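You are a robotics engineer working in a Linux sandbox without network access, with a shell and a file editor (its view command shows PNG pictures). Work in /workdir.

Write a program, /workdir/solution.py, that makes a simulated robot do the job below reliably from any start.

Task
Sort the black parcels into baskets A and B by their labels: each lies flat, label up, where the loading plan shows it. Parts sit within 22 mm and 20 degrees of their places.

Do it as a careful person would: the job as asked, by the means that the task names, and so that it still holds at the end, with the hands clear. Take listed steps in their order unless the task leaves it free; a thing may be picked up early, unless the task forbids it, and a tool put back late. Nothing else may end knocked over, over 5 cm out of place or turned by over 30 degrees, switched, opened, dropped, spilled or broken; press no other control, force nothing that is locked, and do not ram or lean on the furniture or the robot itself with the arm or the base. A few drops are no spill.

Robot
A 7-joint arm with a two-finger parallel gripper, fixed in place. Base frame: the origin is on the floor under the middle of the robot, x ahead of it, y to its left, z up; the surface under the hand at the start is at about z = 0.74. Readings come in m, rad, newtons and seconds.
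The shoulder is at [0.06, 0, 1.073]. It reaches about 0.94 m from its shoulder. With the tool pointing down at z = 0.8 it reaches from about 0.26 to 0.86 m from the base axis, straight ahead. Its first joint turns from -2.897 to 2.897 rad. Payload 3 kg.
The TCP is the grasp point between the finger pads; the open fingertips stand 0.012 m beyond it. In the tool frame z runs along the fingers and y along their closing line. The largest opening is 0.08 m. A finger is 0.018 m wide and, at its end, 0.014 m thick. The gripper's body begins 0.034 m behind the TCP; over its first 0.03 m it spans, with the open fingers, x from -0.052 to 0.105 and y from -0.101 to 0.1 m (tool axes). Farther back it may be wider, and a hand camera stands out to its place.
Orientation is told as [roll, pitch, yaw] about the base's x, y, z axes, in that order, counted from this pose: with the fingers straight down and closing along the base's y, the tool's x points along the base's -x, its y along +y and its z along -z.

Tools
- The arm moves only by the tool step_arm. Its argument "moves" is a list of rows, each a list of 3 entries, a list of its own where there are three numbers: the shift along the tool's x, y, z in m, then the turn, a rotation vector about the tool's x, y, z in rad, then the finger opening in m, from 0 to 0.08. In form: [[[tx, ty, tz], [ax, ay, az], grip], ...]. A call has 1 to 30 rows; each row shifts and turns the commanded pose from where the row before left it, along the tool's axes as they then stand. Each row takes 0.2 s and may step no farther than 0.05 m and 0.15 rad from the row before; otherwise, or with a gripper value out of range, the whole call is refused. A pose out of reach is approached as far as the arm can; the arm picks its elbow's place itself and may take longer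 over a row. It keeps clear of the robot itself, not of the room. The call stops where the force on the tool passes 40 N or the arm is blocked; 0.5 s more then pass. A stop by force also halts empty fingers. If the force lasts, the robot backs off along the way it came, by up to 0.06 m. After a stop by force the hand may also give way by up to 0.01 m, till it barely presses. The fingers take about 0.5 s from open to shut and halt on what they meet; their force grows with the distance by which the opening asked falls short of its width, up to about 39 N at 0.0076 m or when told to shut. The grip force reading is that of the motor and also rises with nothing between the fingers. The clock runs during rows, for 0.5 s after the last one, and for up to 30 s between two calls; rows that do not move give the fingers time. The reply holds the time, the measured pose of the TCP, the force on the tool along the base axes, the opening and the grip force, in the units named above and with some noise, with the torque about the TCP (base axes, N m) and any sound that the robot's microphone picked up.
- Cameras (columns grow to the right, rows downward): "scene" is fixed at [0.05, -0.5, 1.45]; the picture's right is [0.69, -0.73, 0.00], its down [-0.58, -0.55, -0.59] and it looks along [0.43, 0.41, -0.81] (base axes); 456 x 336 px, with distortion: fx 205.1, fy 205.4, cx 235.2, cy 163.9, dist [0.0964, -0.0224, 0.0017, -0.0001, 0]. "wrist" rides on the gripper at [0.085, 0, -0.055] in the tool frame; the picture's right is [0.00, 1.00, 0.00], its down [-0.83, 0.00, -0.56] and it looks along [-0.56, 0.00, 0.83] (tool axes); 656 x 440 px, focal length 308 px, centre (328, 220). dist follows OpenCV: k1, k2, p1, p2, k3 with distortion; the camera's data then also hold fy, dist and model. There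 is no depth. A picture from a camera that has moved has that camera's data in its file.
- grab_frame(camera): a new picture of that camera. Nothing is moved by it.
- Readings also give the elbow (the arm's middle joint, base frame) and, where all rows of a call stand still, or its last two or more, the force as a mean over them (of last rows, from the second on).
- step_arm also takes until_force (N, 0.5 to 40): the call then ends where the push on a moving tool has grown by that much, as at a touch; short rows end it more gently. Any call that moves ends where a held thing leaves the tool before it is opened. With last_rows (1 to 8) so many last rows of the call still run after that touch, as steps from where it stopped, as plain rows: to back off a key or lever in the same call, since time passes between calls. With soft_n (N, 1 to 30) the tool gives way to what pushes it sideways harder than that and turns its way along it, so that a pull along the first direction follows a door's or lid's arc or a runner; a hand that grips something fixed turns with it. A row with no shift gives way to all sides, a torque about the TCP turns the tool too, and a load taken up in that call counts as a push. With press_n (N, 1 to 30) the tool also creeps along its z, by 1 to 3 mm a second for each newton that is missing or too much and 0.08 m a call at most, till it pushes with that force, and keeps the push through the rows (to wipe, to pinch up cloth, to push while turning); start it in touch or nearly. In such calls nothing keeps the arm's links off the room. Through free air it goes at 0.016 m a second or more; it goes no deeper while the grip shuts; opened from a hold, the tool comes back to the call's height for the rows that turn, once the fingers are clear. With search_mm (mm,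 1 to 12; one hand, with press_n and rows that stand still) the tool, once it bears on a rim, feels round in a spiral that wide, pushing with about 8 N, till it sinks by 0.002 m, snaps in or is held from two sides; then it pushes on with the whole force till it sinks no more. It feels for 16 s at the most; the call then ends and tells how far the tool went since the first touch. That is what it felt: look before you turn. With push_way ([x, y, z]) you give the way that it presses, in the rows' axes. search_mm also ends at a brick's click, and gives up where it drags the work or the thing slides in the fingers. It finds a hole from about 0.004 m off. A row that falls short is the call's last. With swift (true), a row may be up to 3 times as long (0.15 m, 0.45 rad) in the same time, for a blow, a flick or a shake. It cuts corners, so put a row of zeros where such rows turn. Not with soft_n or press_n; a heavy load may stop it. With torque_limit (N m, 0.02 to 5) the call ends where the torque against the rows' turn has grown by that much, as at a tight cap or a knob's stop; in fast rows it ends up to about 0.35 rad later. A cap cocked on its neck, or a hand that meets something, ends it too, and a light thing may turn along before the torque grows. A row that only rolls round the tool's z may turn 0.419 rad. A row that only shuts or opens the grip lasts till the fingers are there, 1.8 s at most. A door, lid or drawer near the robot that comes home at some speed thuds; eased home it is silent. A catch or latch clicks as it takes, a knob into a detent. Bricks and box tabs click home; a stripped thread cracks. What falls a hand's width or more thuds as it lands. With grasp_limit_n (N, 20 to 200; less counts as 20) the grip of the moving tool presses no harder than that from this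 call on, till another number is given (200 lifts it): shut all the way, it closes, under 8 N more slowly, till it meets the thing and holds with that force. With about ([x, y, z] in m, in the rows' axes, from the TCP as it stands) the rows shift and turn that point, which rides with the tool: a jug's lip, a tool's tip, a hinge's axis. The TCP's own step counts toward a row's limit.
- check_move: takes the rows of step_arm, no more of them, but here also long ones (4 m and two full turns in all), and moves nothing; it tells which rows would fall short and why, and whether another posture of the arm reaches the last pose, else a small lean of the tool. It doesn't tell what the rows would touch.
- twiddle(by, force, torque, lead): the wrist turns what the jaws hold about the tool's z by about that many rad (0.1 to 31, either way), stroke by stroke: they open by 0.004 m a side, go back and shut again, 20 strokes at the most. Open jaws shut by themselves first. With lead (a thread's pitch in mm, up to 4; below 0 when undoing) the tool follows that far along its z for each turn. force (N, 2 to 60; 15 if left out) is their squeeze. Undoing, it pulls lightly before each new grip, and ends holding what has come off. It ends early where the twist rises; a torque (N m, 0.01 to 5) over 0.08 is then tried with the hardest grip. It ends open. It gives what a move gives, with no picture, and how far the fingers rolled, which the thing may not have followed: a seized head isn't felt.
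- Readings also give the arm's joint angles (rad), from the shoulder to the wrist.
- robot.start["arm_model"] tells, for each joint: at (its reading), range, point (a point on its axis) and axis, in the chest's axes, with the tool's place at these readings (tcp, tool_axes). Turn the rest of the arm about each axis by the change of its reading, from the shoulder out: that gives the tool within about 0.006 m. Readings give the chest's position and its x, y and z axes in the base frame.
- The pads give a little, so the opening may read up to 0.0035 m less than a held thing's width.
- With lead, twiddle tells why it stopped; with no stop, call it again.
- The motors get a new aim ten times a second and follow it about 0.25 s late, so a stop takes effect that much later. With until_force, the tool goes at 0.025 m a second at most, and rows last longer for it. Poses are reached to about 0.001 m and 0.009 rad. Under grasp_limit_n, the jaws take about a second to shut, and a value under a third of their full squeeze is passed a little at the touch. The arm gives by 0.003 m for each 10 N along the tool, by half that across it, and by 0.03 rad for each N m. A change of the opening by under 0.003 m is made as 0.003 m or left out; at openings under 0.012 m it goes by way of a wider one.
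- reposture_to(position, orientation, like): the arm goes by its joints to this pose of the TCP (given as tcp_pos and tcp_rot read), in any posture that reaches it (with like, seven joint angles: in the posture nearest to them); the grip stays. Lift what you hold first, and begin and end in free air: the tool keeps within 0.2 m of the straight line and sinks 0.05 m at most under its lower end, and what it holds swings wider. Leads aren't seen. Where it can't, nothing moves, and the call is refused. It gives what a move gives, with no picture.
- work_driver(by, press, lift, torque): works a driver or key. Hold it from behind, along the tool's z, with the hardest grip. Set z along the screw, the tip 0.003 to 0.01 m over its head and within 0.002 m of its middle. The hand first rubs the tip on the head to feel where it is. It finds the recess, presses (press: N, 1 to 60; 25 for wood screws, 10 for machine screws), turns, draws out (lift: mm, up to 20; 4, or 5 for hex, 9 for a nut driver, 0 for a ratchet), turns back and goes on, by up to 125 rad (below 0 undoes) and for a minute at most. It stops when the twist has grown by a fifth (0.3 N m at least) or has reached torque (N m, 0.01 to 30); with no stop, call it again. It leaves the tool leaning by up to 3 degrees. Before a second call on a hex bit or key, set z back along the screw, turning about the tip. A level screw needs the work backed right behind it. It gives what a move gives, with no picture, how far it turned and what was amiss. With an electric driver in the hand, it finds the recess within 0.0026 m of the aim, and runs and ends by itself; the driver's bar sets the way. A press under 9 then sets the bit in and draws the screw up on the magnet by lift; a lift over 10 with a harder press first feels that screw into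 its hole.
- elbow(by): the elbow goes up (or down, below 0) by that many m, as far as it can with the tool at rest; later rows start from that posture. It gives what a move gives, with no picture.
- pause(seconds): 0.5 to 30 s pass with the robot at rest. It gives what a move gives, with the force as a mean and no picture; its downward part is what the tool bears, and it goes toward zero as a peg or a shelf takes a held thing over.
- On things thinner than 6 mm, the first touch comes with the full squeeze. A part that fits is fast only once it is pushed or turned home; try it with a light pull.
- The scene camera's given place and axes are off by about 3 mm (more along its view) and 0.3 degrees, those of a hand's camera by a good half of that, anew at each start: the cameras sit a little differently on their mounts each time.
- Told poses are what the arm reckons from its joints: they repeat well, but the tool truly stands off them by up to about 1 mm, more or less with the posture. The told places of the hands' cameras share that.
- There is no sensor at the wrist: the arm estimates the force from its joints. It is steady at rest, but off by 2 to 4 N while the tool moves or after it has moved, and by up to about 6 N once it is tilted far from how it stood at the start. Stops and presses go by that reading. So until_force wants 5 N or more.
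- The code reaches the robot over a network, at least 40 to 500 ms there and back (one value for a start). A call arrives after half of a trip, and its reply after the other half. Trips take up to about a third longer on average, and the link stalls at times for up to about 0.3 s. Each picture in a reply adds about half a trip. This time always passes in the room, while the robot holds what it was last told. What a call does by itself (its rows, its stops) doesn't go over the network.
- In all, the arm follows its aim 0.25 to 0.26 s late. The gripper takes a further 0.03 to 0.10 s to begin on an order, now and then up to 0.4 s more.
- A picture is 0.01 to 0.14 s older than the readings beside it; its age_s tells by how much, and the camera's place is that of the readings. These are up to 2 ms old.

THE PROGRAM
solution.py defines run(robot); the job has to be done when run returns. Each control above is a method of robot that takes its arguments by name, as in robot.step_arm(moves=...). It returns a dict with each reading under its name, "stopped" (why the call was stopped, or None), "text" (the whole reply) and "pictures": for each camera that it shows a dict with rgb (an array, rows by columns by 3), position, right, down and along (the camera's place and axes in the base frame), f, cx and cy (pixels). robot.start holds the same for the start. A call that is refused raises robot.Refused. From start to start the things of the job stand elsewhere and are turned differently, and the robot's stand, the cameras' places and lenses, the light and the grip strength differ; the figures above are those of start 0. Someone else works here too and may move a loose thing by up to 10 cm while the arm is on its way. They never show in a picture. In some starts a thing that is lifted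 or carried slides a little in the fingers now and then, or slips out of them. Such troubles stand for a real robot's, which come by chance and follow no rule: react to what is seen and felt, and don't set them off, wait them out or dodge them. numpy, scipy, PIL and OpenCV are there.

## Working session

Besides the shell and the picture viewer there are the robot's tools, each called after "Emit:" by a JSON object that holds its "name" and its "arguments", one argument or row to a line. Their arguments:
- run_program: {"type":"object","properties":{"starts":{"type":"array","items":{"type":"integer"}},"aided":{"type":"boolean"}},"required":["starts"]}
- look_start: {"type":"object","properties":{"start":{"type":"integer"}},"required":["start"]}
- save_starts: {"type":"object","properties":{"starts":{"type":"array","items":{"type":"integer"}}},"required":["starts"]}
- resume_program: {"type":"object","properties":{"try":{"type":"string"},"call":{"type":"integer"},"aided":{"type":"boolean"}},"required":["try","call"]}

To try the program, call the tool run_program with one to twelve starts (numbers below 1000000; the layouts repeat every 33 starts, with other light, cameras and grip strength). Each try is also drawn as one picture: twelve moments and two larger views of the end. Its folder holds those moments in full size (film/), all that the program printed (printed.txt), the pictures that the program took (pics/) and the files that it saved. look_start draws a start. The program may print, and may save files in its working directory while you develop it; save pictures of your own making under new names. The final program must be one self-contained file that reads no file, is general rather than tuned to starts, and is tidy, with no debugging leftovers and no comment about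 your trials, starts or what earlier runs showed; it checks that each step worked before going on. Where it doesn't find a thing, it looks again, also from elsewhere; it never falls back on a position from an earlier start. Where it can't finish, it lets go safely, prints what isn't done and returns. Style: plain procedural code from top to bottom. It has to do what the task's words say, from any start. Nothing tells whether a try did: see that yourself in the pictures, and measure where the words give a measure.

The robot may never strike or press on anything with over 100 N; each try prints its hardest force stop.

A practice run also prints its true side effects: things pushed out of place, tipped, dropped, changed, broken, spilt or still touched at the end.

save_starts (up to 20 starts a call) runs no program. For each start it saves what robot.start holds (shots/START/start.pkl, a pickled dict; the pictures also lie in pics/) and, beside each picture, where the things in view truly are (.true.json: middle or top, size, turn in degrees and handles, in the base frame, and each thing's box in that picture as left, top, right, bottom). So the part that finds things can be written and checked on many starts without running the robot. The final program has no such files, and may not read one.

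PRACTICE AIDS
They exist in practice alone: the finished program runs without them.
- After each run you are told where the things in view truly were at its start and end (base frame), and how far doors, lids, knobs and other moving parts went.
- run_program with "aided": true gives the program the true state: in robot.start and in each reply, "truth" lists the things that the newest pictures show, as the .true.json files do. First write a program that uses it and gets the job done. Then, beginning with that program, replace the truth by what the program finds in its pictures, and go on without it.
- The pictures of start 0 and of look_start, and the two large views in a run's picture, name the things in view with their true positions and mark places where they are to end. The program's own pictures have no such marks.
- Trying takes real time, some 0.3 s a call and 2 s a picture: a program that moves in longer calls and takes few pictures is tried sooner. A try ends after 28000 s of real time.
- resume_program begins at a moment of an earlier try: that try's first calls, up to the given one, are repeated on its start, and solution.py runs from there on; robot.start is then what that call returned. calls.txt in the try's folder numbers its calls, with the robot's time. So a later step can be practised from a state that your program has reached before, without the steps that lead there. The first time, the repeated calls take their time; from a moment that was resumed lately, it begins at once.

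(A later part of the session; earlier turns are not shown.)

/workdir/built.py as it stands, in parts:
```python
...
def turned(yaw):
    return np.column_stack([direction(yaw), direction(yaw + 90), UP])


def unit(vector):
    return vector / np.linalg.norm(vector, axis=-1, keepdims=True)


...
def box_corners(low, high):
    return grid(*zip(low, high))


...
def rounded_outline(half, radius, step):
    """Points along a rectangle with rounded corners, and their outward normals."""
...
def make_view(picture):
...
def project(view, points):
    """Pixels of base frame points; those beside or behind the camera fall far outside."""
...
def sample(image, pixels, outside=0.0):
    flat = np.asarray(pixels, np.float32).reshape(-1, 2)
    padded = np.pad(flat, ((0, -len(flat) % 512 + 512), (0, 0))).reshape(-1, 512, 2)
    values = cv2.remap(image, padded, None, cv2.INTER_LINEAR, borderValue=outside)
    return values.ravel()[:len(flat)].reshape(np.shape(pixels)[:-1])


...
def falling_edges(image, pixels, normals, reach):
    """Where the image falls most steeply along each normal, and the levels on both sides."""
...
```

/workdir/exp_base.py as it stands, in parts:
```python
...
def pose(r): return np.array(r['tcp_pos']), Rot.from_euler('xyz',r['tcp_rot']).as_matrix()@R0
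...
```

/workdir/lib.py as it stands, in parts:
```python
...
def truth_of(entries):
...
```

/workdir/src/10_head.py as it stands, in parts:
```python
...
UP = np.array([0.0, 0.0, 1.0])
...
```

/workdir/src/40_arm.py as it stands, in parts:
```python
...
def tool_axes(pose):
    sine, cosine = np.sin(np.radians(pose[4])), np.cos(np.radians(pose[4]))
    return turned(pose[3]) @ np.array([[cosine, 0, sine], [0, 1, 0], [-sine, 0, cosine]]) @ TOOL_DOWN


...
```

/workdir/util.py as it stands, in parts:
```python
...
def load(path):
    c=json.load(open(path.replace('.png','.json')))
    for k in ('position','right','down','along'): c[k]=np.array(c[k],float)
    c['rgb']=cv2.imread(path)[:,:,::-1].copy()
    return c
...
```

```bash
cd /workdir && cat src/30_read.py src/40_arm.py && cat build.sh lib.py util.py sheet.py dev/collect2.py
```

```text
# ---------------------------------------------------------------- reading

def glyph_shape(ink):
    """Stroke directions of one character over a coarse grid, whatever its place, size and slant."""
    m = cv2.moments(ink)
    if m["m00"] < 1 or m["mu02"] < 1:
        return np.zeros(4 * 6 * 5, np.float32)
    slant = np.clip(m["mu11"] / m["mu02"], -0.3, 0.1)
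    tall = np.sqrt(m["mu02"] / m["m00"])
    wide = np.sqrt(max(m["mu20"] - 2 * slant * m["mu11"] + slant ** 2 * m["mu02"], 0) / m["m00"])
    sx, sy = max(wide, 0.4 * tall) / 6.5, tall / 8.5
    warp = np.array([[sx, slant * sy, 0], [0, sy, 0]])
    warp[:, 2] = np.array([m["m10"], m["m01"]]) / m["m00"] - warp[:, :2] @ [14.5, 17.5]
    image = cv2.warpAffine(ink, warp, (30, 36), flags=cv2.INTER_LINEAR | cv2.WARP_INVERSE_MAP)
    dy, dx = np.gradient(cv2.GaussianBlur(image, (0, 0), 1.0))
    strength, angle = np.hypot(dx, dy), np.arctan2(dy, dx)
    planes = np.dstack([strength * np.maximum(np.cos(2 * angle - k * np.pi / 2), 0) for k in range(4)])
    cells = cv2.resize(cv2.GaussianBlur(np.float32(planes), (0, 0), 1.8), (5, 6), interpolation=cv2.INTER_AREA)
    shape = cells.ravel() ** 0.7
    return unit(shape - shape.mean())


def draw_alphabet():
    """Shapes of the letters and digits in several fonts, weights and slants."""
    alphabet = {}
    fonts = (cv2.FONT_HERSHEY_SIMPLEX, cv2.FONT_HERSHEY_COMPLEX, cv2.FONT_HERSHEY_SCRIPT_SIMPLEX)
    for char, font, weight, slant in product("AB123456789", fonts, (3, 6), (0, 0.15, 0.3)):
        if char.isdigit() or font == cv2.FONT_HERSHEY_SIMPLEX:
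            ink = cv2.putText(np.zeros((80, 90), np.uint8), char, (15, 62), font, 2, 255, weight, cv2.LINE_AA)
            ink = cv2.warpAffine(np.float32(ink) / 255, np.float32([[1, -slant, 40 * slant], [0, 1, 0]]), (90, 80))
            alphabet.setdefault(char, []).append(glyph_shape(ink))
    return {char: np.array(shapes) for char, shapes in alphabet.items()}


ALPHABET = draw_alphabet()


def likeness(ink):
    shape = glyph_shape(ink)
    return {char: float((shapes @ shape).max()) for char, shapes in ALPHABET.items()}


def ink_of(paper):
    """How dark the strokes on a straightened piece of paper are, from 0 to 1."""
    blank = cv2.morphologyEx(cv2.GaussianBlur(paper, (0, 0), 1.0), cv2.MORPH_CLOSE, np.ones((15, 15)))
    ink = (1 - paper / np.maximum(blank, 1))[4:-4, 5:-5]
    return np.float32(np.clip(ink / max(np.percentile(ink, 97), 0.12) - 0.25, 0, 0.75) / 0.75)


def score_codes(image, quad, codes):
    """How well each code of a letter and a digit fits the label whose top left corner is quad[0]."""
    ink = ink_of(straightened(image, quad, 100, 56))
    rows, columns = np.indices(ink.shape)
    cuts = [columns + slant * (rows - 24) - x for slant in (0, 0.1, 0.2) for x in range(38, 58, 2)]
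    cut = min(cuts, key=lambda c: (ink * np.exp(-c ** 2 / 12)).sum() + 0.02 * abs(c[24, 47]))
    letter, digit = likeness(ink * (cut < 0)), likeness(ink * (cut >= 0))
    return np.array([(letter[code[0]] + digit[code[1]]) / 2 for code in codes])


def find_labels(view, codes):
    """The legible labels in a view: for each code its corners from the top left on, clockwise."""
    quads = []
    white = np.where(view.green < 0.15 * view.bright, cv2.GaussianBlur(view.grey, (0, 0), 0.6), 0)
    for level in np.percentile(white, 99.5) * np.arange(0.3, 0.95, 0.07):
        outlines, tree = cv2.findContours(np.uint8(white > level), cv2.RETR_CCOMP, cv2.CHAIN_APPROX_SIMPLE)
        for outline, links in zip(outlines, tree[0] if outlines else ()):
            middle = outline.mean((0, 1))
            if links[3] >= 0 or not 300 < cv2.contourArea(outline) < 45000:
                continue
            if any(cv2.pointPolygonTest(np.float32(quad), middle, False) > 0 for quad in quads):
                continue
            quad = fit_quad(view.grey, outline)
            if quad is not None and framed_in_black(view, quad):
                quads.append(quad)
    labels = {}
    for quad in quads:
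        scores = np.array([score_codes(view.grey, np.roll(quad, -k, 0), codes) for k in range(4)])
        turn, index = np.unravel_index(scores.argmax(), scores.shape)
        second, best = np.sort(scores.ravel())[-2:]
        if best > 0.6 and best > second + 0.02 and best > labels.get(codes[index], (0,))[0]:
            labels[codes[index]] = best, np.roll(quad, -turn, 0)
    return {code: quad for code, (_, quad) in labels.items()}


def framed_in_black(view, quad):
    """Whether the quad is in plain sight and is light paper with an edge all round, mostly against black."""
    sides = np.roll(quad, -1, 0) - quad
    points = (quad + np.linspace(0.08, 0.92, 10)[:, None, None] * sides).reshape(-1, 2)
    normals = np.tile(unit(sides)[:, ::-1] * [1, -1], (10, 1))
    if sample(view.hidden, points + 2 * normals, 1).any():
        return False
    shift, paper, frame = falling_edges(view.grey, points, normals, 2.0)
    return (np.mean((np.abs(shift) < 1.2) & (frame < 0.9 * paper)) > 0.8
            and np.mean(frame < 0.55 * paper) > 0.5)


# ---------------------------------------------------------------- moving the arm
# A pose is [x, y, z, yaw, tilt]. At tilt 0 the fingers point down and close across
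# direction(yaw), with the camera behind them. A positive tilt raises the camera.

def tool_axes(pose):
    sine, cosine = np.sin(np.radians(pose[4])), np.cos(np.radians(pose[4]))
    return turned(pose[3]) @ np.array([[cosine, 0, sine], [0, 1, 0], [-sine, 0, cosine]]) @ TOOL_DOWN


def make_pose(point, yaw, tilt=0.0):
    """A pose whose yaw is counted the way round that the last joint can follow."""
    middle = heading(point) + 45
    return np.array([*point, middle + wrap(yaw - middle), tilt])


def shifted(pose, shift):
    return pose + np.r_[shift, 0, 0]


def raised(pose, z):
    return shifted(pose, (z - pose[2]) * UP)


def between(start, goal, step, turn):
    """Evenly spaced poses after start, up to and including goal."""
    count = max(np.linalg.norm(goal[:3] - start[:3]) / step, np.linalg.norm(goal[3:] - start[3:]) / turn)
    return np.linspace(start, goal, max(int(np.ceil(count)), 1) + 1)[1:]


def wrist_of(job, pose):
    """Where the wrist joint lies when it is as near to the shoulder as it can be."""
    forward = tool_axes(pose)[:, 2]
    hub = pose[:3] - 0.207 * forward
    inward = job.shoulder - hub
    return hub + 0.088 * unit(inward - (inward @ forward) * forward)


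def in_reach(job, pose):
    """A quick test of the arm's length and of the last joint's range."""
    stretch = np.linalg.norm(wrist_of(job, pose) - job.shoulder)
    return 0.27 < stretch < 0.70 and -122 < pose[3] - heading(pose) < 198


def note_reading(job, reading):
    job.reading = reading
    job.axes = Rotation.from_euler("xyz", reading["tcp_rot"]).as_matrix() @ TOOL_DOWN
    yaw = heading(job.axes[:, 1]) - 90
    tilt = np.degrees(np.arctan2(job.axes[2, 0], -job.axes[2, 2]))
    job.pose = np.r_[reading["tcp_pos"], job.pose[3] + wrap(yaw - job.pose[3]), tilt]


def rows_through(job, poses, largest_turn=0.14):
    rows, point, axes = [], job.pose[:3], job.axes
    for pose in poses:
        turn = Rotation.from_matrix(axes.T @ tool_axes(pose)).as_rotvec()
        parts = int(np.linalg.norm(turn) / largest_turn) + 1
        for _ in range(parts):
            rows.append([(axes.T @ (pose[:3] - point) / parts).tolist(), (turn / parts).tolist(), job.opening])
            axes = axes @ Rotation.from_rotvec(turn / parts).as_matrix()
        point = pose[:3]
    return rows


def arm_can_follow(job, path):
    """Asks the robot whether it would get through these poses from where it stands."""
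    poses = [pose for start, goal in zip([job.pose, *path], path) for pose in between(start, goal, 1.0, 50)]
    try:
        reply = job.robot.check_move(moves=rows_through(job, poses, 1.0))
    except job.robot.Refused:
        return False
    return "row " not in str(reply.get("would fall short", ""))


def move(job, path, step=0.04, **limits):
    """Goes through the poses in straight lines, resting at each. Tells whether it arrived."""
    poses = []
    for start, goal in zip([job.pose, *path], path):
        poses += [*between(start, goal, step, 7), goal]
    rows = rows_through(job, poses)
    for first in range(0, len(rows), 30):
        chunk = rows[first:first + 30]
        job.pose[3] = poses[min(first + 30, len(poses)) - 1][3]
        note_reading(job, job.robot.step_arm(moves=chunk, **limits))
        if job.reading["stopped"]:
            return False
    return np.linalg.norm(job.pose[:3] - path[-1][:3]) < 0.005


def feel_down(job, pose):
    """Sinks slowly towards the pose until something is touched. Tells how far above it that was."""
    move(job, [pose], step=0.005, until_force=6)
    return job.pose[2] - pose[2]


def set_fingers(job, opening):
    job.opening = float(np.clip(opening, 0, WIDEST))
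    still = [[0, 0, 0], [0, 0, 0], job.opening]
    note_reading(job, job.robot.step_arm(moves=[still], grasp_limit_n=GRIP_FORCE))

#!/bin/bash
cd /workdir; cat src/*.py "$@" > solution.py; python3 -c "import ast;ast.parse(open('solution.py').read())"
import glob,os,pickle,json,sys
_src=''.join(open(f).read() for f in sorted(glob.glob('/workdir/src/*.py')))
open('/workdir/built.py','w').write(_src)
from built import *
import built
from util import load
SIZES=dict(A1=(.084,.042,.023),A2=(.076,.044,.032),A3=(.066,.038,.025),A4=(.086,.04,.028),A5=(.072,.045,.021),A6=(.078,.036,.029),A7=(.068,.042,.034),B1=(.082,.044,.03),B2=(.07,.04,.027),B3=(.086,.045,.021),B4=(.074,.037,.026),B5=(.066,.041,.031),B6=(.08,.043,.024))
CODES=list(SIZES)
def truth_of(entries):
    T={}
    for e in entries:
        for t in e.get('truth') or []:
            if 'parcel' in t['name']:
                T[[k for k,v in SIZES.items() if sorted(v)==sorted(t['size'])][0]]=t
            else: T[t['name']]=t
    return T
import json,cv2,numpy as np
def load(path):
    c=json.load(open(path.replace('.png','.json')))
    for k in ('position','right','down','along'): c[k]=np.array(c[k],float)
    c['rgb']=cv2.imread(path)[:,:,::-1].copy()
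    return c
def proj(c,P):
    d=np.asarray(P,float)-c['position']
    x=d@c['right']/(d@c['along']);y=d@c['down']/(d@c['along'])
    if 'dist' in c:
        k1,k2,p1,p2,k3=c['dist'];r=x*x+y*y;s=1+k1*r+k2*r*r+k3*r**3
        x,y=x*s+2*p1*x*y+p2*(r+2*x*x),y*s+p1*(r+2*y*y)+2*p2*x*y
    return np.stack([c['cx']+c['f']*x,c['cy']+c.get('fy',c['f'])*y],-1)
def ray(c,uv):
    uv=np.asarray(uv,float)
    return ((uv[...,0:1]-c['cx'])/c['f'])*c['right']+((uv[...,1:2]-c['cy'])/c['f'])*c['down']+c['along']
def rect(c,o,ex,ey,w,h,res):
    X,Y=np.meshgrid((np.arange(int(w/res))+.5)*res-w/2,(np.arange(int(h/res))+.5)*res-h/2)
    uv=proj(c,np.array(o)+X[...,None]*np.array(ex)+Y[...,None]*np.array(ey)).astype(np.float32)-0.5
    return cv2.remap(c['rgb'],uv[...,0],uv[...,1],cv2.INTER_CUBIC)
import cv2,numpy as np,sys,glob
def sheet(files,out,cols=3,w=656,gain=1.3):
    ims=[]
    for f in files:
        im=cv2.imread(f); im=cv2.resize(im,(w,int(w*440/656)),interpolation=cv2.INTER_CUBIC if w>im.shape[1] else cv2.INTER_AREA)
        im=np.clip(im*gain,0,255).astype(np.uint8)
        cv2.putText(im,f.split('/')[-1][:-4],(4,16),0,.55,(0,255,255),1); ims.append(im)
    while len(ims)%cols: ims.append(ims[0]*0)
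    cv2.imwrite(out,np.vstack([np.hstack(ims[i:i+cols]) for i in range(0,len(ims),cols)]))
if __name__=='__main__':
    sheet(sys.argv[4:],sys.argv[1],int(sys.argv[2]),int(sys.argv[3]))

import pickle
def run(robot):
    job=Record(robot=robot,pose=np.zeros(5),opening=0.08,shoulder=np.array([0.06,0,1.073])); note_reading(job,robot.start)
    log=[]
    def snap(tag):
        r=robot.grab_frame(camera='wrist'); log.append(dict(tag=tag,cam=r['pictures']['wrist'],truth=r.get('truth'),opening=job.reading['opening'],pose=job.pose.copy())); return r.get('truth')
    def look(target,yaw,tilt,d,tag):
        while True:
            A=tool_axes(make_pose(target,yaw,tilt)); ray=A@unit(np.array([-0.56,0,0.83])-0.16*np.array([-0.83,0,-0.56]))
            pose=make_pose(target-d*ray-A@CAMERA_ON_TOOL,yaw,tilt)
            if np.linalg.norm(wrist_of(job,pose)-job.shoulder)<0.67: break
            tilt-=5
        ok=arm_can_follow(job,[pose]); ok2=move(job,[pose])
        print(tag,pose.round(2),ok,ok2,job.reading['joint angles'])
        return snap(tag)
    v=make_view(robot.start['pictures']['scene']); P=grid(np.arange(-1,1,.01),np.arange(-1,1,.01),[.79]); uv=project(v,P)
    o=np.median(P[sample(v.green,uv)>.25*(sample(v.bright,uv)+8)],0)
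    T=look(at_height(o,.8),heading(o),34,0.38,'basket')
    b=[t for t in T if t['name']=='double basket'][0]; B=turned(b['yaw']); W=lambda u,v,z: at_height(b['centre'],TABLE)+B@[u,v,z]; a=b['yaw']+90
    print(repr(robot.check_move(moves=[[[0,0,0.01],[0,0,0],0.08]])['text']))
    look(W(0,0,.08),a,30,0.33,'basket')
    look(W(0.10,0,.08),a-80,15,0.24,'basket')
    look(W(-0.10,0,.08),a+80,15,0.24,'basket')
    look(W(0,0.3,.13),a+14,-18,0.36,'plan')
    look(W(0,0.3,.13),a-14,-26,0.40,'plan')
    for s in (1,-1):
        for u,v_,y,t in ((.40,-.04,25,30),(.40,-.02,-25,10),(.38,.20,-15,0),(.40,.18,15,10)):
            look(W(s*u,v_,.02),a-s*y,t,0.32,'side')
    def bk():
        t=[t for t in job.reading['truth'] if t['name']=='double basket']; return (B.T@(np.array(t[0]['centre'])-b['centre'])).round(4)[:2],t[0]['yaw']-b['yaw']
    for u,yaw in ((-0.1225+0.045,a-90),(0.1225-0.045,a+90),(-0.1225-0.045,a+90),(0.1225+0.045,a-90)):
        p=make_pose(W(u,0,0.14),yaw); print('col',u,arm_can_follow(job,[p,raised(p,0.76)]),move(job,[p]),job.reading['joint angles']); snap('hover')
        print('   ',move(job,[raised(p,0.80)]),feel_down(job,raised(p,0.762)),job.reading['joint angles'],bk())
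        move(job,[p])
    if PROBE:
        set_fingers(job,0.03)
        for d,lo,hi in ((B[:,1],0.030,0.046),(-B[:,1],0.030,0.046),(B[:,0],0.004,0.022)):
            move(job,[raised(p,0.762)]); base=bk(); print('probe',d.round(2),base)
            for x in np.arange(lo,hi,0.002):
                move(job,[shifted(raised(p,0.762),d*x)],step=0.005); print('  ',round(x,3),(B.T@(job.pose[:3]-W(u,0,0))).round(4),bk())
                if np.abs(bk()[0]-base[0]).max()>0.0015: break
        move(job,[raised(p,0.762),p])
    pickle.dump(dict(log=log,start=robot.start),open('data.pkl','wb'))
PROBE=True
```

```bash
cd /workdir && ls runs/009_start10 runs/009_start10/pics | head -80; cat t_cal.py t_lab.py; cat runs/009_start10/printed.txt | head -70; nproc; free -g; python3 -c "import cv2,scipy,numpy;print(cv2.__version__,scipy.__version__,numpy.__version__)"
```

```text
runs/009_start10:
calls.txt
data.pkl
film
film.png
pics
printed.txt
solution.py

runs/009_start10/pics:
000_scene.json
000_scene.png
000_wrist.json
000_wrist.png
003_wrist.json
003_wrist.png
007_wrist.json
007_wrist.png
011_wrist.json
011_wrist.png
015_wrist.json
015_wrist.png
018_wrist.json
018_wrist.png
022_wrist.json
022_wrist.png
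025_wrist.json
025_wrist.png
029_wrist.json
029_wrist.png
032_wrist.json
032_wrist.png
035_wrist.json
035_wrist.png
039_wrist.json
039_wrist.png
042_wrist.json
042_wrist.png
045_wrist.json
045_wrist.png
049_wrist.json
049_wrist.png
052_wrist.json
052_wrist.png
060_wrist.json
060_wrist.png
067_wrist.json
067_wrist.png
075_wrist.json
075_wrist.png
from lib import *
import copy
def corrected(v,x):
    w=copy.copy(v); w.position=v.position+x[:3]@v.axes; w.axes=Rotation.from_rotvec(x[3:]).as_matrix()@v.axes; return w
for s in (3,9,0):
    D=pickle.load(open(f'runs/008_start{s}/data.pkl','rb'))['log']; T=truth_of(D)
    obs={}
    for e in D:
        if e['tag'] in('plan',): continue
        v=make_view(e['cam'])
        for c,q in find_labels(v,CODES).items():
            if .72<score_codes(v.grey,q,CODES).max()<.928: obs.setdefault(c,[]).append((v,q))
    obs={c:o for c,o in obs.items() if len(o)>1}
    def res(x):
        r=[]
        for c,o in obs.items():
            vs=[corrected(v,x) for v,_ in o]; P,_=triangulate(vs,[q for _,q in o])
            r+= [(project(v,P)-q).ravel() for v,(_,q) in zip(vs,o)]
        return np.r_[np.concatenate(r)/.6,x[:3]/.002,x[3:]/.003]
    sol=least_squares(res,np.zeros(6),x_scale=.002,loss='soft_l1')
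    print(s,'rms',res(np.zeros(6)).std()*.6,res(sol.x).std()*.6,(sol.x*1000).round(1))
    for x in (np.zeros(6),sol.x):
      for c,o in sorted(obs.items()):
        P,m=triangulate([corrected(v,x) for v,_ in o],[q for _,q in o])
        t=T.get(c,dict(centre=P.mean(0),yaw=0))
        print('  ',c,len(o),f'miss {m:.1f}','dxy',((P.mean(0)-t['centre'])[:2]*1000).round(1),'dz %.1f'%((P[:,2].mean()-TABLE-SIZES[c][2])*1000),'zspread %.1f'%(np.ptp(P[:,2])*1000),'size',(np.linalg.norm([(P[1]+P[2]-P[0]-P[3])/2,(P[0]+P[1]-P[2]-P[3])/2],axis=1)*1000).round(1),'dyaw %.1f'%wrap(heading(P[1]+P[2]-P[0]-P[3])-t['yaw']))
      print()
from lib import *
import time
for s in (3,9,0):
    D=pickle.load(open(f'runs/008_start{s}/data.pkl','rb'))['log']; T=truth_of(D)
    for e in D:
        if e['tag'] in('plan',): continue
        v=make_view(e['cam']); t=time.time(); L=find_labels(v,CODES); t=time.time()-t
        out=[]
        for c,q in L.items():
            sc=score_codes(v.grey,q,CODES); o=np.sort(sc)
            ok=''
            if T:
                P=on_level(v,q,TABLE+SIZES[c][2]-.002); d=np.linalg.norm(P.mean(0)[:2]-T[c]['centre'][:2]); ok='' if d<.008 else '!!WRONG'
            out.append(f'{c}{ok}:{o[-1]:.2f}/{o[-1]-o[-2]:.2f}')
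        miss=[c for c in CODES if T and T[c]['tilt']==0 and c not in L and (np.abs(project(v,T[c]['centre'])-[328,160])<[290,130]).all()]
        print(s,e['tag'],f'{t:.2f}s',' '.join(out),'MISS',miss)
basket [ 0.38  0.49  1.09 52.5  29.  ] True True [0.962, 0.452, 0.03, 1.349, 0.023, 1.843, 0.075]
'every row is in reach'
basket [ 0.39  0.49  1.06 45.   30.  ] True True [0.937, 0.513, 0.012, 1.337, 0.077, 1.812, 0.166]
basket [  0.43   0.35   0.98 -35.    15.  ] True True [0.833, 0.047, -0.145, 2.25, 0.328, 0.946, 1.091]
basket [  0.25   0.53   0.98 125.    15.  ] True True [1.107, 0.244, 0.183, 1.97, -0.279, 1.115, -0.745]
plan [  0.48   0.52   1.11  59.   -18.  ] True True [0.878, 0.185, 0.016, 1.827, 0.054, 0.82, -0.164]
plan [  0.37   0.54   1.11  31.   -26.  ] True True [1.038, 0.028, 0.049, 2.063, -0.375, 0.684, 0.787]
side [ 0.66  0.15  0.99 20.   30.  ] True True [0.49, 0.695, -0.335, 1.265, 0.131, 1.74, -0.19]
side [ 0.6   0.13  1.   70.   10.  ] True True [0.534, 0.176, -0.264, 2.025, -0.117, 1.051, -0.888]
side [ 0.72  0.27  1.   60.    0.  ] True True [0.545, 0.604, -0.213, 1.408, 0.129, 1.145, -0.728]
side [ 0.72  0.27  1.   30.    5.  ] True True [0.583, 0.672, -0.283, 1.281, 0.171, 1.299, -0.223]
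side [3.0e-02 6.8e-01 1.0e+00 7.0e+01 1.0e+01] True True [1.471, 0.6, 0.182, 1.368, -0.038, 1.34, 0.417]
side [ 0.03  0.7   1.   20.   10.  ] True True [1.501, 0.588, 0.086, 1.403, 0.124, 1.213, 1.182]
side [  0.1    0.78   0.96  30.   -20.  ] True True [1.656, 0.789, -0.124, 1.23, -0.251, 0.967, 1.175]
side [  0.14   0.77   0.98  60.   -10.  ] True True [1.433, 0.717, 0.073, 1.278, -0.148, 0.991, 0.513]
col -0.0775 True True [1.388, 0.288, -0.239, 2.253, 0.11, 0.607, 1.852]
    True 0.0 [1.346, 0.571, -0.173, 2.204, 0.257, 0.386, 1.744] (array([0., 0.]), 0.0)
col 0.0775 True True [0.798, 0.202, 0.054, 2.368, -0.023, 0.576, -1.487]
    True -0.0007000000000000339 [0.827, 0.506, 0.021, 2.33, -0.033, 0.304, -1.48] (array([0., 0.]), 0.0)
col -0.16749999999999998 True True [1.129, 0.374, 0.161, 2.107, -0.094, 0.672, -1.004]
    True -0.00029999999999996696 [1.168, 0.632, 0.11, 2.07, -0.131, 0.449, -0.984] (array([0., 0.]), 0.0)
col 0.16749999999999998 True True [1.112, 0.222, -0.421, 2.365, 0.162, 0.583, 1.353]
    True -0.000500000000000056 [1.009, 0.534, -0.274, 2.304, 0.412, 0.353, 1.169] (array([0., 0.]), 0.0)
probe [0.71 0.71 0.  ] (array([0., 0.]), 0.0)
   0.03 [0.0003 0.0303 0.0223] (array([0., 0.]), 0.0)
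   0.032 [0.0002 0.0317 0.0223] (array([-0.0007,  0.0007]), 0.0)
   0.034 [-0.0003  0.0336  0.0225] (array([0.    , 0.0014]), 0.0)
   0.036 [0.     0.0359 0.0213] (array([-0.0007,  0.0021]), 1.0)
probe [-0.71 -0.71 -0.  ] (array([-0.0007,  0.0021]), 1.0)
   0.03 [ 0.0002 -0.0305  0.0224] (array([-0.0007,  0.0021]), 1.0)
   0.032 [-0.0003 -0.0319  0.0213] (array([-0.0007,  0.0021]), 1.0)
   0.034 [ 0.0006 -0.0339  0.0225] (array([-0.0007,  0.0021]), 1.0)
   0.036 [-0.0003 -0.0359  0.0224] (array([0.    , 0.0014]), 0.0)
   0.038 [-0.0003 -0.038   0.0212] (array([0., 0.]), 0.0)
probe [ 0.71 -0.71  0.  ] (array([0., 0.]), 0.0)
   0.004 [ 0.0046 -0.      0.0223] (array([0., 0.]), 0.0)
   0.006 [0.0054 0.0001 0.0222] (array([0., 0.]), 0.0)
   0.008 [ 0.0086 -0.0002  0.022 ] (array([0.0014, 0.    ]), 0.0)
   0.01 [0.0098 0.0002 0.0221] (array([0.0028, 0.    ]), 0.0)
2
               total        used        free      shared  buff/cache   available
Mem:               3           0           3           0           0           3
Swap:              0           0           0
4.12.0 1.16.1 2.3.5
```

```bash
cd /workdir && python3 sheet.py v/a.png 3 656 $(ls runs/009_start10/pics/*wrist.png | head -9)
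```

```text
(no output)
```

View /workdir/v/a.png

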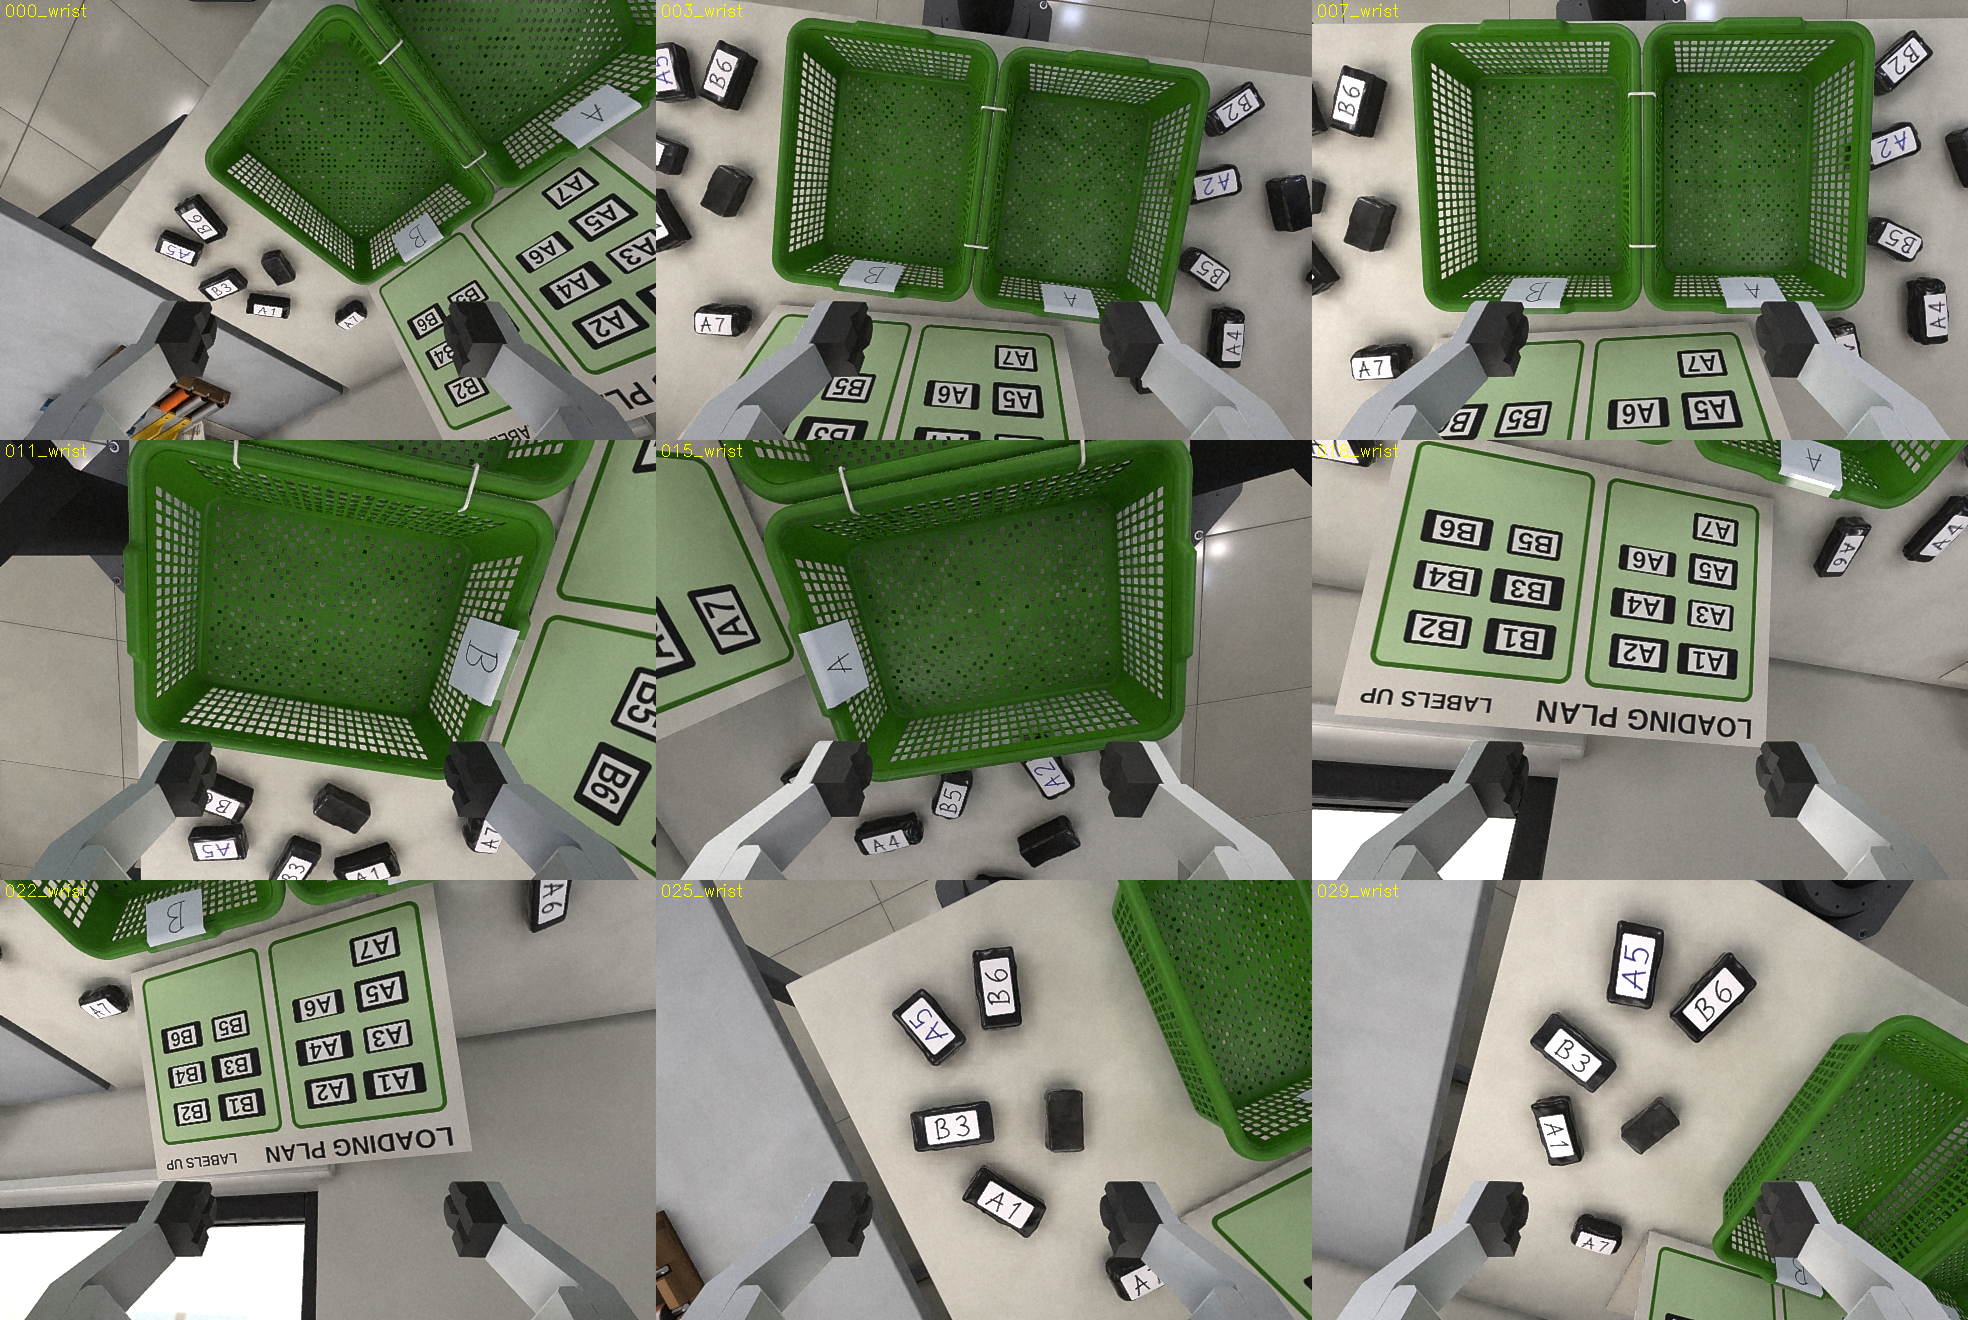

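```bash
cd /workdir && python3 sheet.py v/a.png 3 656 $(ls runs/009_start10/pics/*wrist.png | tail -10 | head -9); python3 - <<'E'
import pickle
D=pickle.load(open('/workdir/runs/009_start10/data.pkl','rb'))
seen={}
for e in D['log']:
    for t in e['truth'] or []:
        seen[t['name']]=t
for k,t in seen.items(): print({a:b for a,b in t.items() if a not in('box',)})
print(D['start'].keys())
print(D['start']['arm_model'])
E
```

```text
{'name': 'route parcel', 'centre': [0.528, 0.117, 0.752], 'size': [0.08, 0.043, 0.024], 'yaw': -153.0, 'tilt': 0, 'foot_top_z': [0.74, 0.764]}
{'name': 'double basket', 'centre': [0.339, 0.438, 0.785], 'size': [0.485, 0.308, 0.089], 'yaw': -45.0, 'tilt': 0, 'foot_top_z': [0.74, 0.829]}
{'name': 'loading plan', 'centre': [0.598, 0.607, 0.873], 'size': [0.42, 0.193, 0.265], 'yaw': -42.0, 'tilt': 0, 'foot_top_z': [0.74, 1.005]}
{'name': 'route label', 'centre': [-0.12, 0.87, 0.815], 'size': [0.06, 0.085, 0.0], 'yaw': -45.0, 'tilt': 0, 'foot_top_z': [0.814, 0.816]}
{'name': 'label feeder', 'centre': [-0.091, 0.899, 0.777], 'size': [0.12, 0.118, 0.075], 'yaw': -45.0, 'tilt': 0, 'foot_top_z': [0.74, 0.815]}
{'name': 'brown mailer right inner wall', 'centre': [-0.223, 0.934, 0.741], 'handles': [[-0.207, 0.919, 0.741]], 'moves': 'turns', 'axis': [-0.71, -0.71, 0.0], 'pivot': [-0.244, 0.955, 0.741], 'now': 0.0, 'shut_open': [90.0, 0.0]}
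dict_keys(['stopped', 'text', 't', 'tcp_pos', 'tcp_rot', 'contact_force', 'wrist_torque', 'opening', 'grasp_force', 'joint angles', 'elbow', 'chest position', 'chest axes', 'truth', 'pictures', 'arm_model'])
{'at': [0.86848, -0.40631, -0.00349, 2.39826, -0.00105, 1.14982, 0.86307], 'range': [[-2.86234, 2.86234], [-1.72788, 1.72788], [-2.86234, 2.86234], [0.10472, 3.03687], [-2.86234, 2.86234], [-0.57596, 3.12414], [-3.64774, 2.07694]], 'point': [[0.06, 0.0, 0.0], [0.06, 0.0, 0.0], [-0.0207, -0.0953, 0.2903], [0.0285, -0.0377, 0.3229], [0.2775, 0.2549, 0.2412], [0.2775, 0.2549, 0.2412], [0.3345, 0.3219, 0.1342]], 'axis': [[0.0, 0.0, 1.0], [-0.7634, 0.6459, 0.0], [-0.2553, -0.3017, 0.9186], [-0.7613, 0.6484, 0.0014], [0.5913, 0.6951, -0.4088], [-0.7616, 0.6481, 0.0004], [-0.0004, 0.0002, -1.0]], 'slides': [False, False, False, False, False, False, False], 'tcp': [0.3345, 0.3219, 0.0342], 'tool_axes': [[-1.0, -0.0026, 0.0004], [-0.0026, 1.0, 0.0002], [-0.0004, 0.0002, -1.0]]}
```

View /workdir/v/a.png

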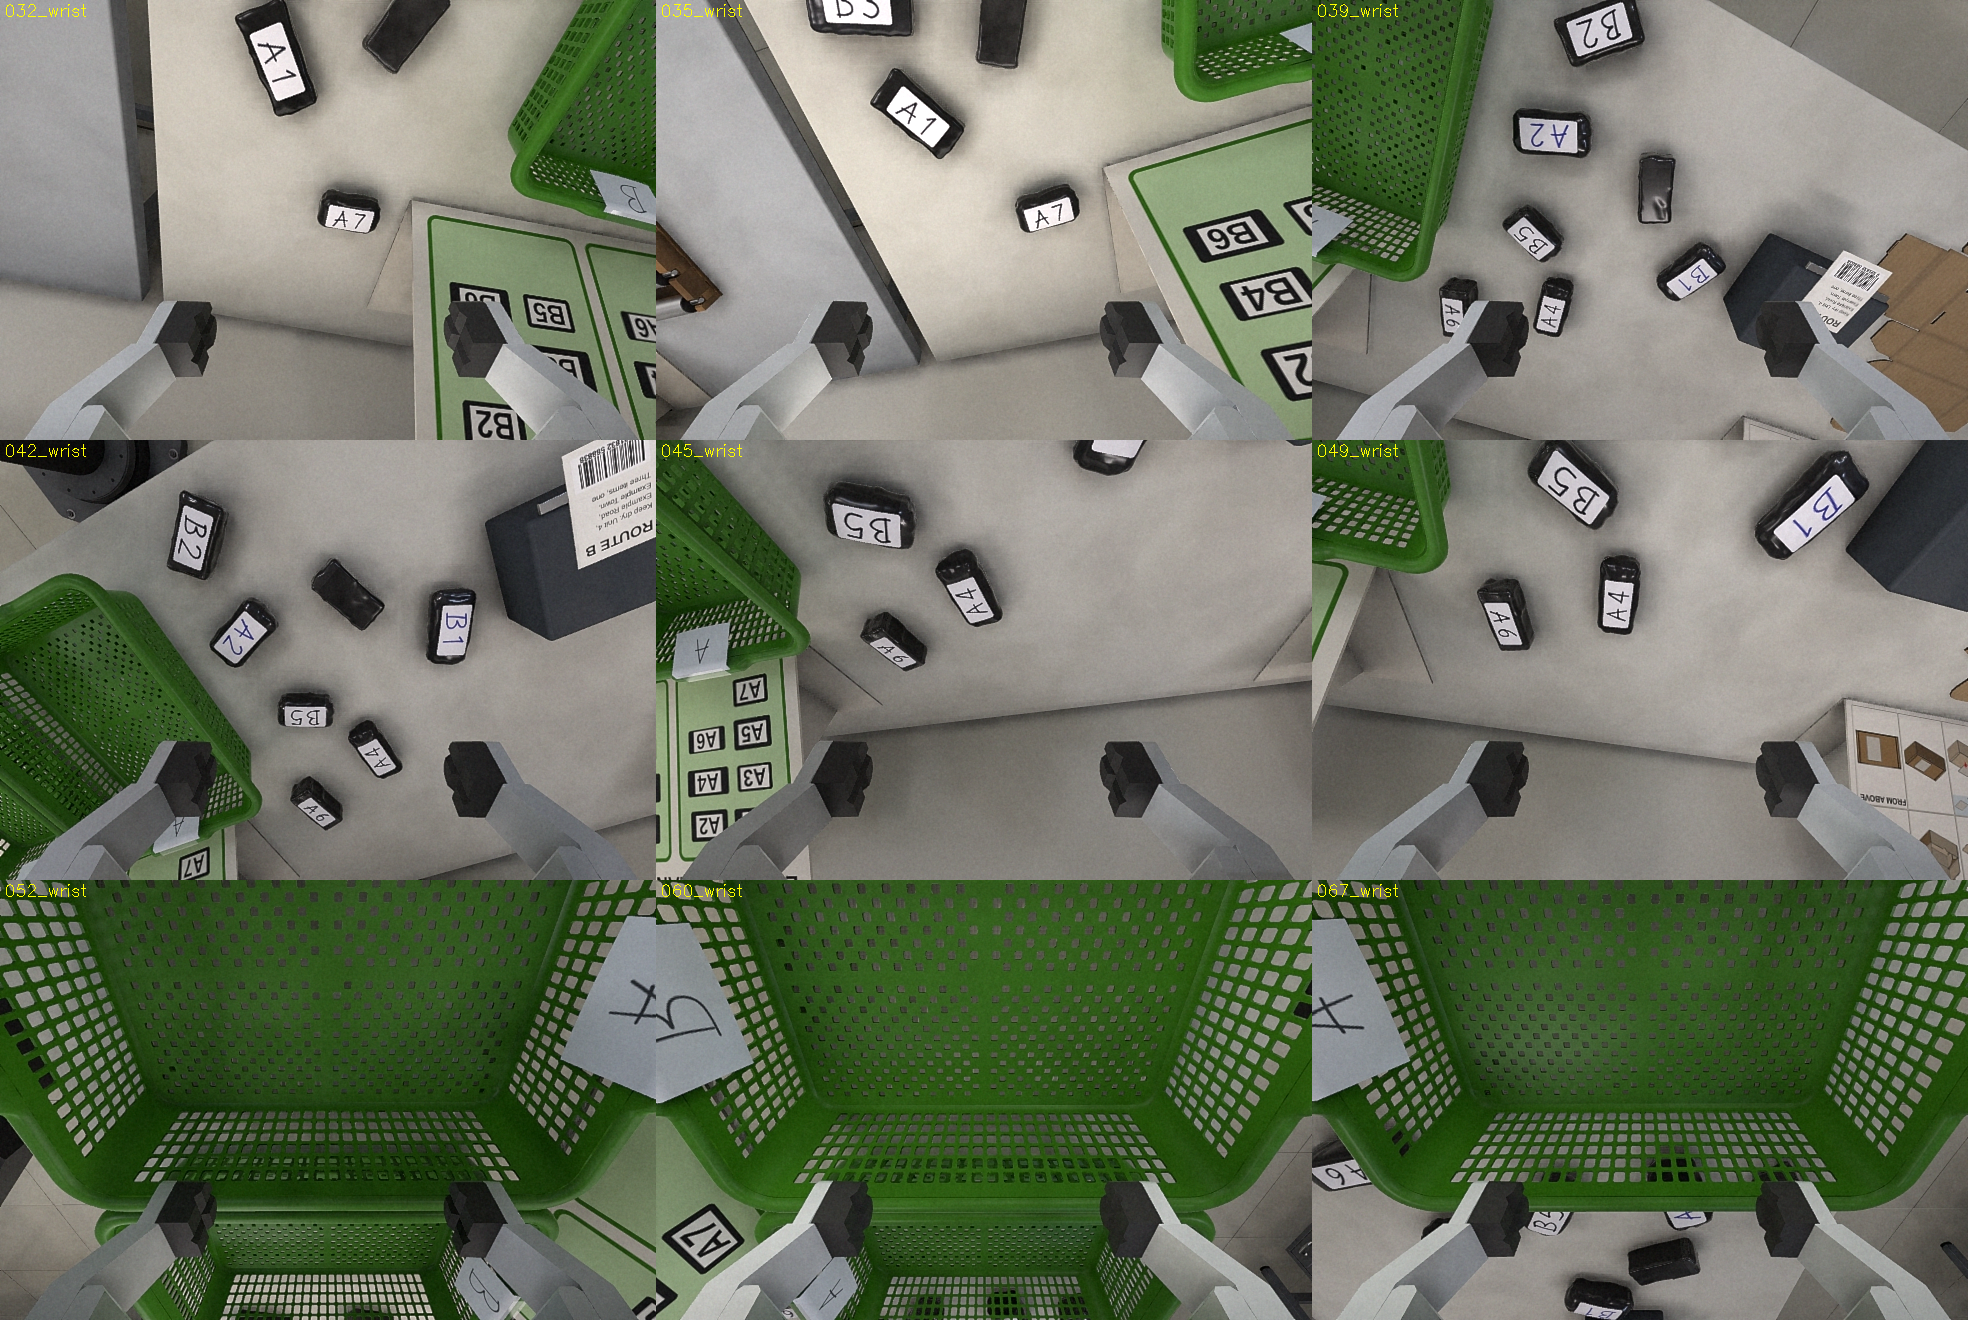

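```bash
cd /workdir && cat > t_rim.py <<'E'
from lib import *
import copy
def corrected(v,x):
    w=copy.copy(v); w.position=v.position+x[:3]@v.axes; w.axes=Rotation.from_rotvec(x[3:]).as_matrix()@v.axes; return w
def finger_mask(view,pose,g):
    A=tool_axes(pose)
    for s in (-1,1):
        P=np.vstack([box_corners([-.012,g/2-.002,-.012],[.012,g/2+.018,.014]),box_corners([-.016,g/2-.002,-.035],[.016,g/2+.034,-.028])])*[1,s,1]
        cv2.fillConvexPoly(view.hidden,cv2.convexHull(np.int32(project(view,pose[:3]+P@A.T))),1)
base_p,base_n=rounded_outline(np.array([.119,.149]),.03,.006)
def model(m,view,b):
    hx,hy,z,rc,tube=m
    P=[];N=[]
    for side in (-1,1):
        keep=(side*base_n[:,0]>-.5)&~((abs(base_n[:,1])>.99)&(abs(base_p[:,0])<.058))
        p,n=base_p[keep],base_n[keep]
        core=p-.03*n; core=core/np.array([.089,.119])*(np.array([hx,hy])-rc); p=core+rc*n
        P.append(np.c_[p+[side*.1225,0],np.full(len(p),z)]);N.append(np.c_[n,np.zeros(len(n))])
    R=turned(b[2]); P=np.vstack(P)@R.T+[b[0],b[1],0]; N=np.vstack(N)@R.T
    d=P-view.position; out=(d*N).sum(1); ang=np.arctan2(out,-d[:,2])
    S=P+tube*((np.cos(ang)-1)[:,None]*N+np.sin(ang)[:,None]*UP)
    return S,N,ang
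runs=[]
for f in ['009_start10','009_start15','009_start18','009_start6','008_start3','008_start9']:
    D=pickle.load(open(f'runs/{f}/data.pkl','rb'))['log']; T=truth_of(D)
    b=[t for t in D[0]['truth'] if t['name']=='double basket'][0]
    vs=[]
    for e in D:
        if e['tag'] in('basket','plan','side') :
            v=make_view(e['cam'])
            if 'pose' in e: finger_mask(v,e['pose'],e['opening'])
            else: v.hidden[295:]=1
            vs.append(v)
    runs.append((f,vs,np.r_[b['centre'][:2],b['yaw']]))
x=np.r_[.119,.149,.823,.03,.003,np.concatenate([np.r_[r[2],np.zeros(6)] for r in runs])]
for reach in (8,4,2.5,2.5):
    obs=[]
    for i,(f,vs,b0) in enumerate(runs):
        y=x[5+9*i:14+9*i]
        for v in vs:
            w=corrected(v,y[3:]); S,N,ang=model(x[:5],w,y[:3]); px=project(w,S)
            t=unit(project(w,S+.001*np.cross(UP,N))-px); n=t[:,::-1]*[1,-1]; n*=np.sign(((project(w,S+.001*N)-px)*n).sum(1))[:,None]
            sh,a,c=falling_edges(v.green,px,n,reach)
            ok=(ang>0.0)&(sample(v.hidden,px+n*6,1)==0)&(sample(v.hidden,px-n*6,1)==0)&(a>15)&(c<.5*a)
            obs.append((i,v,ok,(px+sh[:,None]*n)[ok],n[ok]))
    def res(x,pr=True):
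        r=[]
        for i,v,ok,e,n in obs:
            y=x[5+9*i:14+9*i]; w=corrected(v,y[3:]); S=model(x[:5],w,y[:3])[0][ok]
            r.append(((project(w,S)-e)*n).sum(1)/.7)
        if pr:
          for i,(f,vs,b0) in enumerate(runs):
            y=x[5+9*i:14+9*i]; r+=[(y[:3]-b0)/[.002,.002,.5],y[3:6]/.0015,y[6:]/.003]
        return np.concatenate(r)
    x=least_squares(res,x,x_scale=np.r_[[.001]*5,np.tile([.001,.001,.3]+[.001]*6,len(runs))],loss='soft_l1',max_nfev=8).x
    r=res(x,False)*.7; print(reach,x[:5].round(4),len(r),np.median(abs(r)),r.std())
for i,(f,vs,b0) in enumerate(runs):
    y=x[5+9*i:14+9*i]; print(f,((y[:3]-b0)*[1000,1000,1]).round(1),(y[3:]*1000).round(1))
E
time python3 t_rim.py
```

```text
8 [1.190e-01 1.526e-01 8.189e-01 2.970e-02 8.000e-04] 2839 0.37764315820058486 0.6947274898043728
4 [0.1192 0.1531 0.8171 0.0298 0.0023] 2858 0.22547683996530848 0.36887086173873446
2.5 [0.1193 0.1531 0.817  0.0298 0.0023] 2855 0.08837636868790726 0.32958424409996445
2.5 [0.1193 0.1531 0.817  0.0297 0.0023] 2856 0.080549103063081 0.32976523213939174
009_start10 [-0.6  1.1  0.1] [ 0.5  0.9 -2.8 -2.8  6.   1.7]
009_start15 [0.4 0.7 0. ] [ 3.2 -0.5  4.5 -0.9 -0.8 -0.6]
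009_start18 [-1.1 -0.4 -0. ] [-0.5 -0.6  0.3  3.6  0.6  1.5]
009_start6 [-1.7  0.7  0. ] [0.3 0.2 1.7 1.1 1.7 1.9]
008_start3 [-0.6 -0.8  0. ] [-0.8 -0.1  1.4  2.5 -4.3  3.3]
008_start9 [-0.6 -0.   0. ] [ 0.5  0.6  2.5  3.7  0.3 -0.3]/workdir/built.py:60: RuntimeWarning: invalid value encountered in divide
  return vector / np.linalg.norm(vector, axis=-1, keepdims=True)

real	0m19.359s
user	0m19.872s
sys	0m0.754s
```

```bash
cd /workdir && ls runs/009_start10/film runs/007_start2/film; python3 - <<'E'
import cv2,glob,numpy as np
fs=sorted(glob.glob('/workdir/runs/009_start10/film/*.png'))
print([cv2.imread(f).shape for f in fs])
E
python3 sheet.py v/a.png 5 390 $(for i in $(seq 0 19); do ls shots/$i/pics/*scene.png; done)
```

```text
runs/007_start2/film:
00_0s.png
01_17s.png
02_29s.png
03_48s.png
04_58s.png
05_78s.png
06_91s.png
07_107s.png
08_115s.png
09_138s.png
10_149s.png
11_178s.png

runs/009_start10/film:
00_0s.png
01_8s.png
02_19s.png
03_25s.png
04_41s.png
05_47s.png
06_62s.png
07_68s.png
08_81s.png
09_87s.png
10_99s.png
11_104s.png
[(400, 640, 3), (400, 640, 3), (400, 640, 3), (400, 640, 3), (400, 640, 3), (400, 640, 3), (400, 640, 3), (400, 640, 3), (400, 640, 3), (400, 640, 3), (400, 640, 3), (400, 640, 3)]
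```

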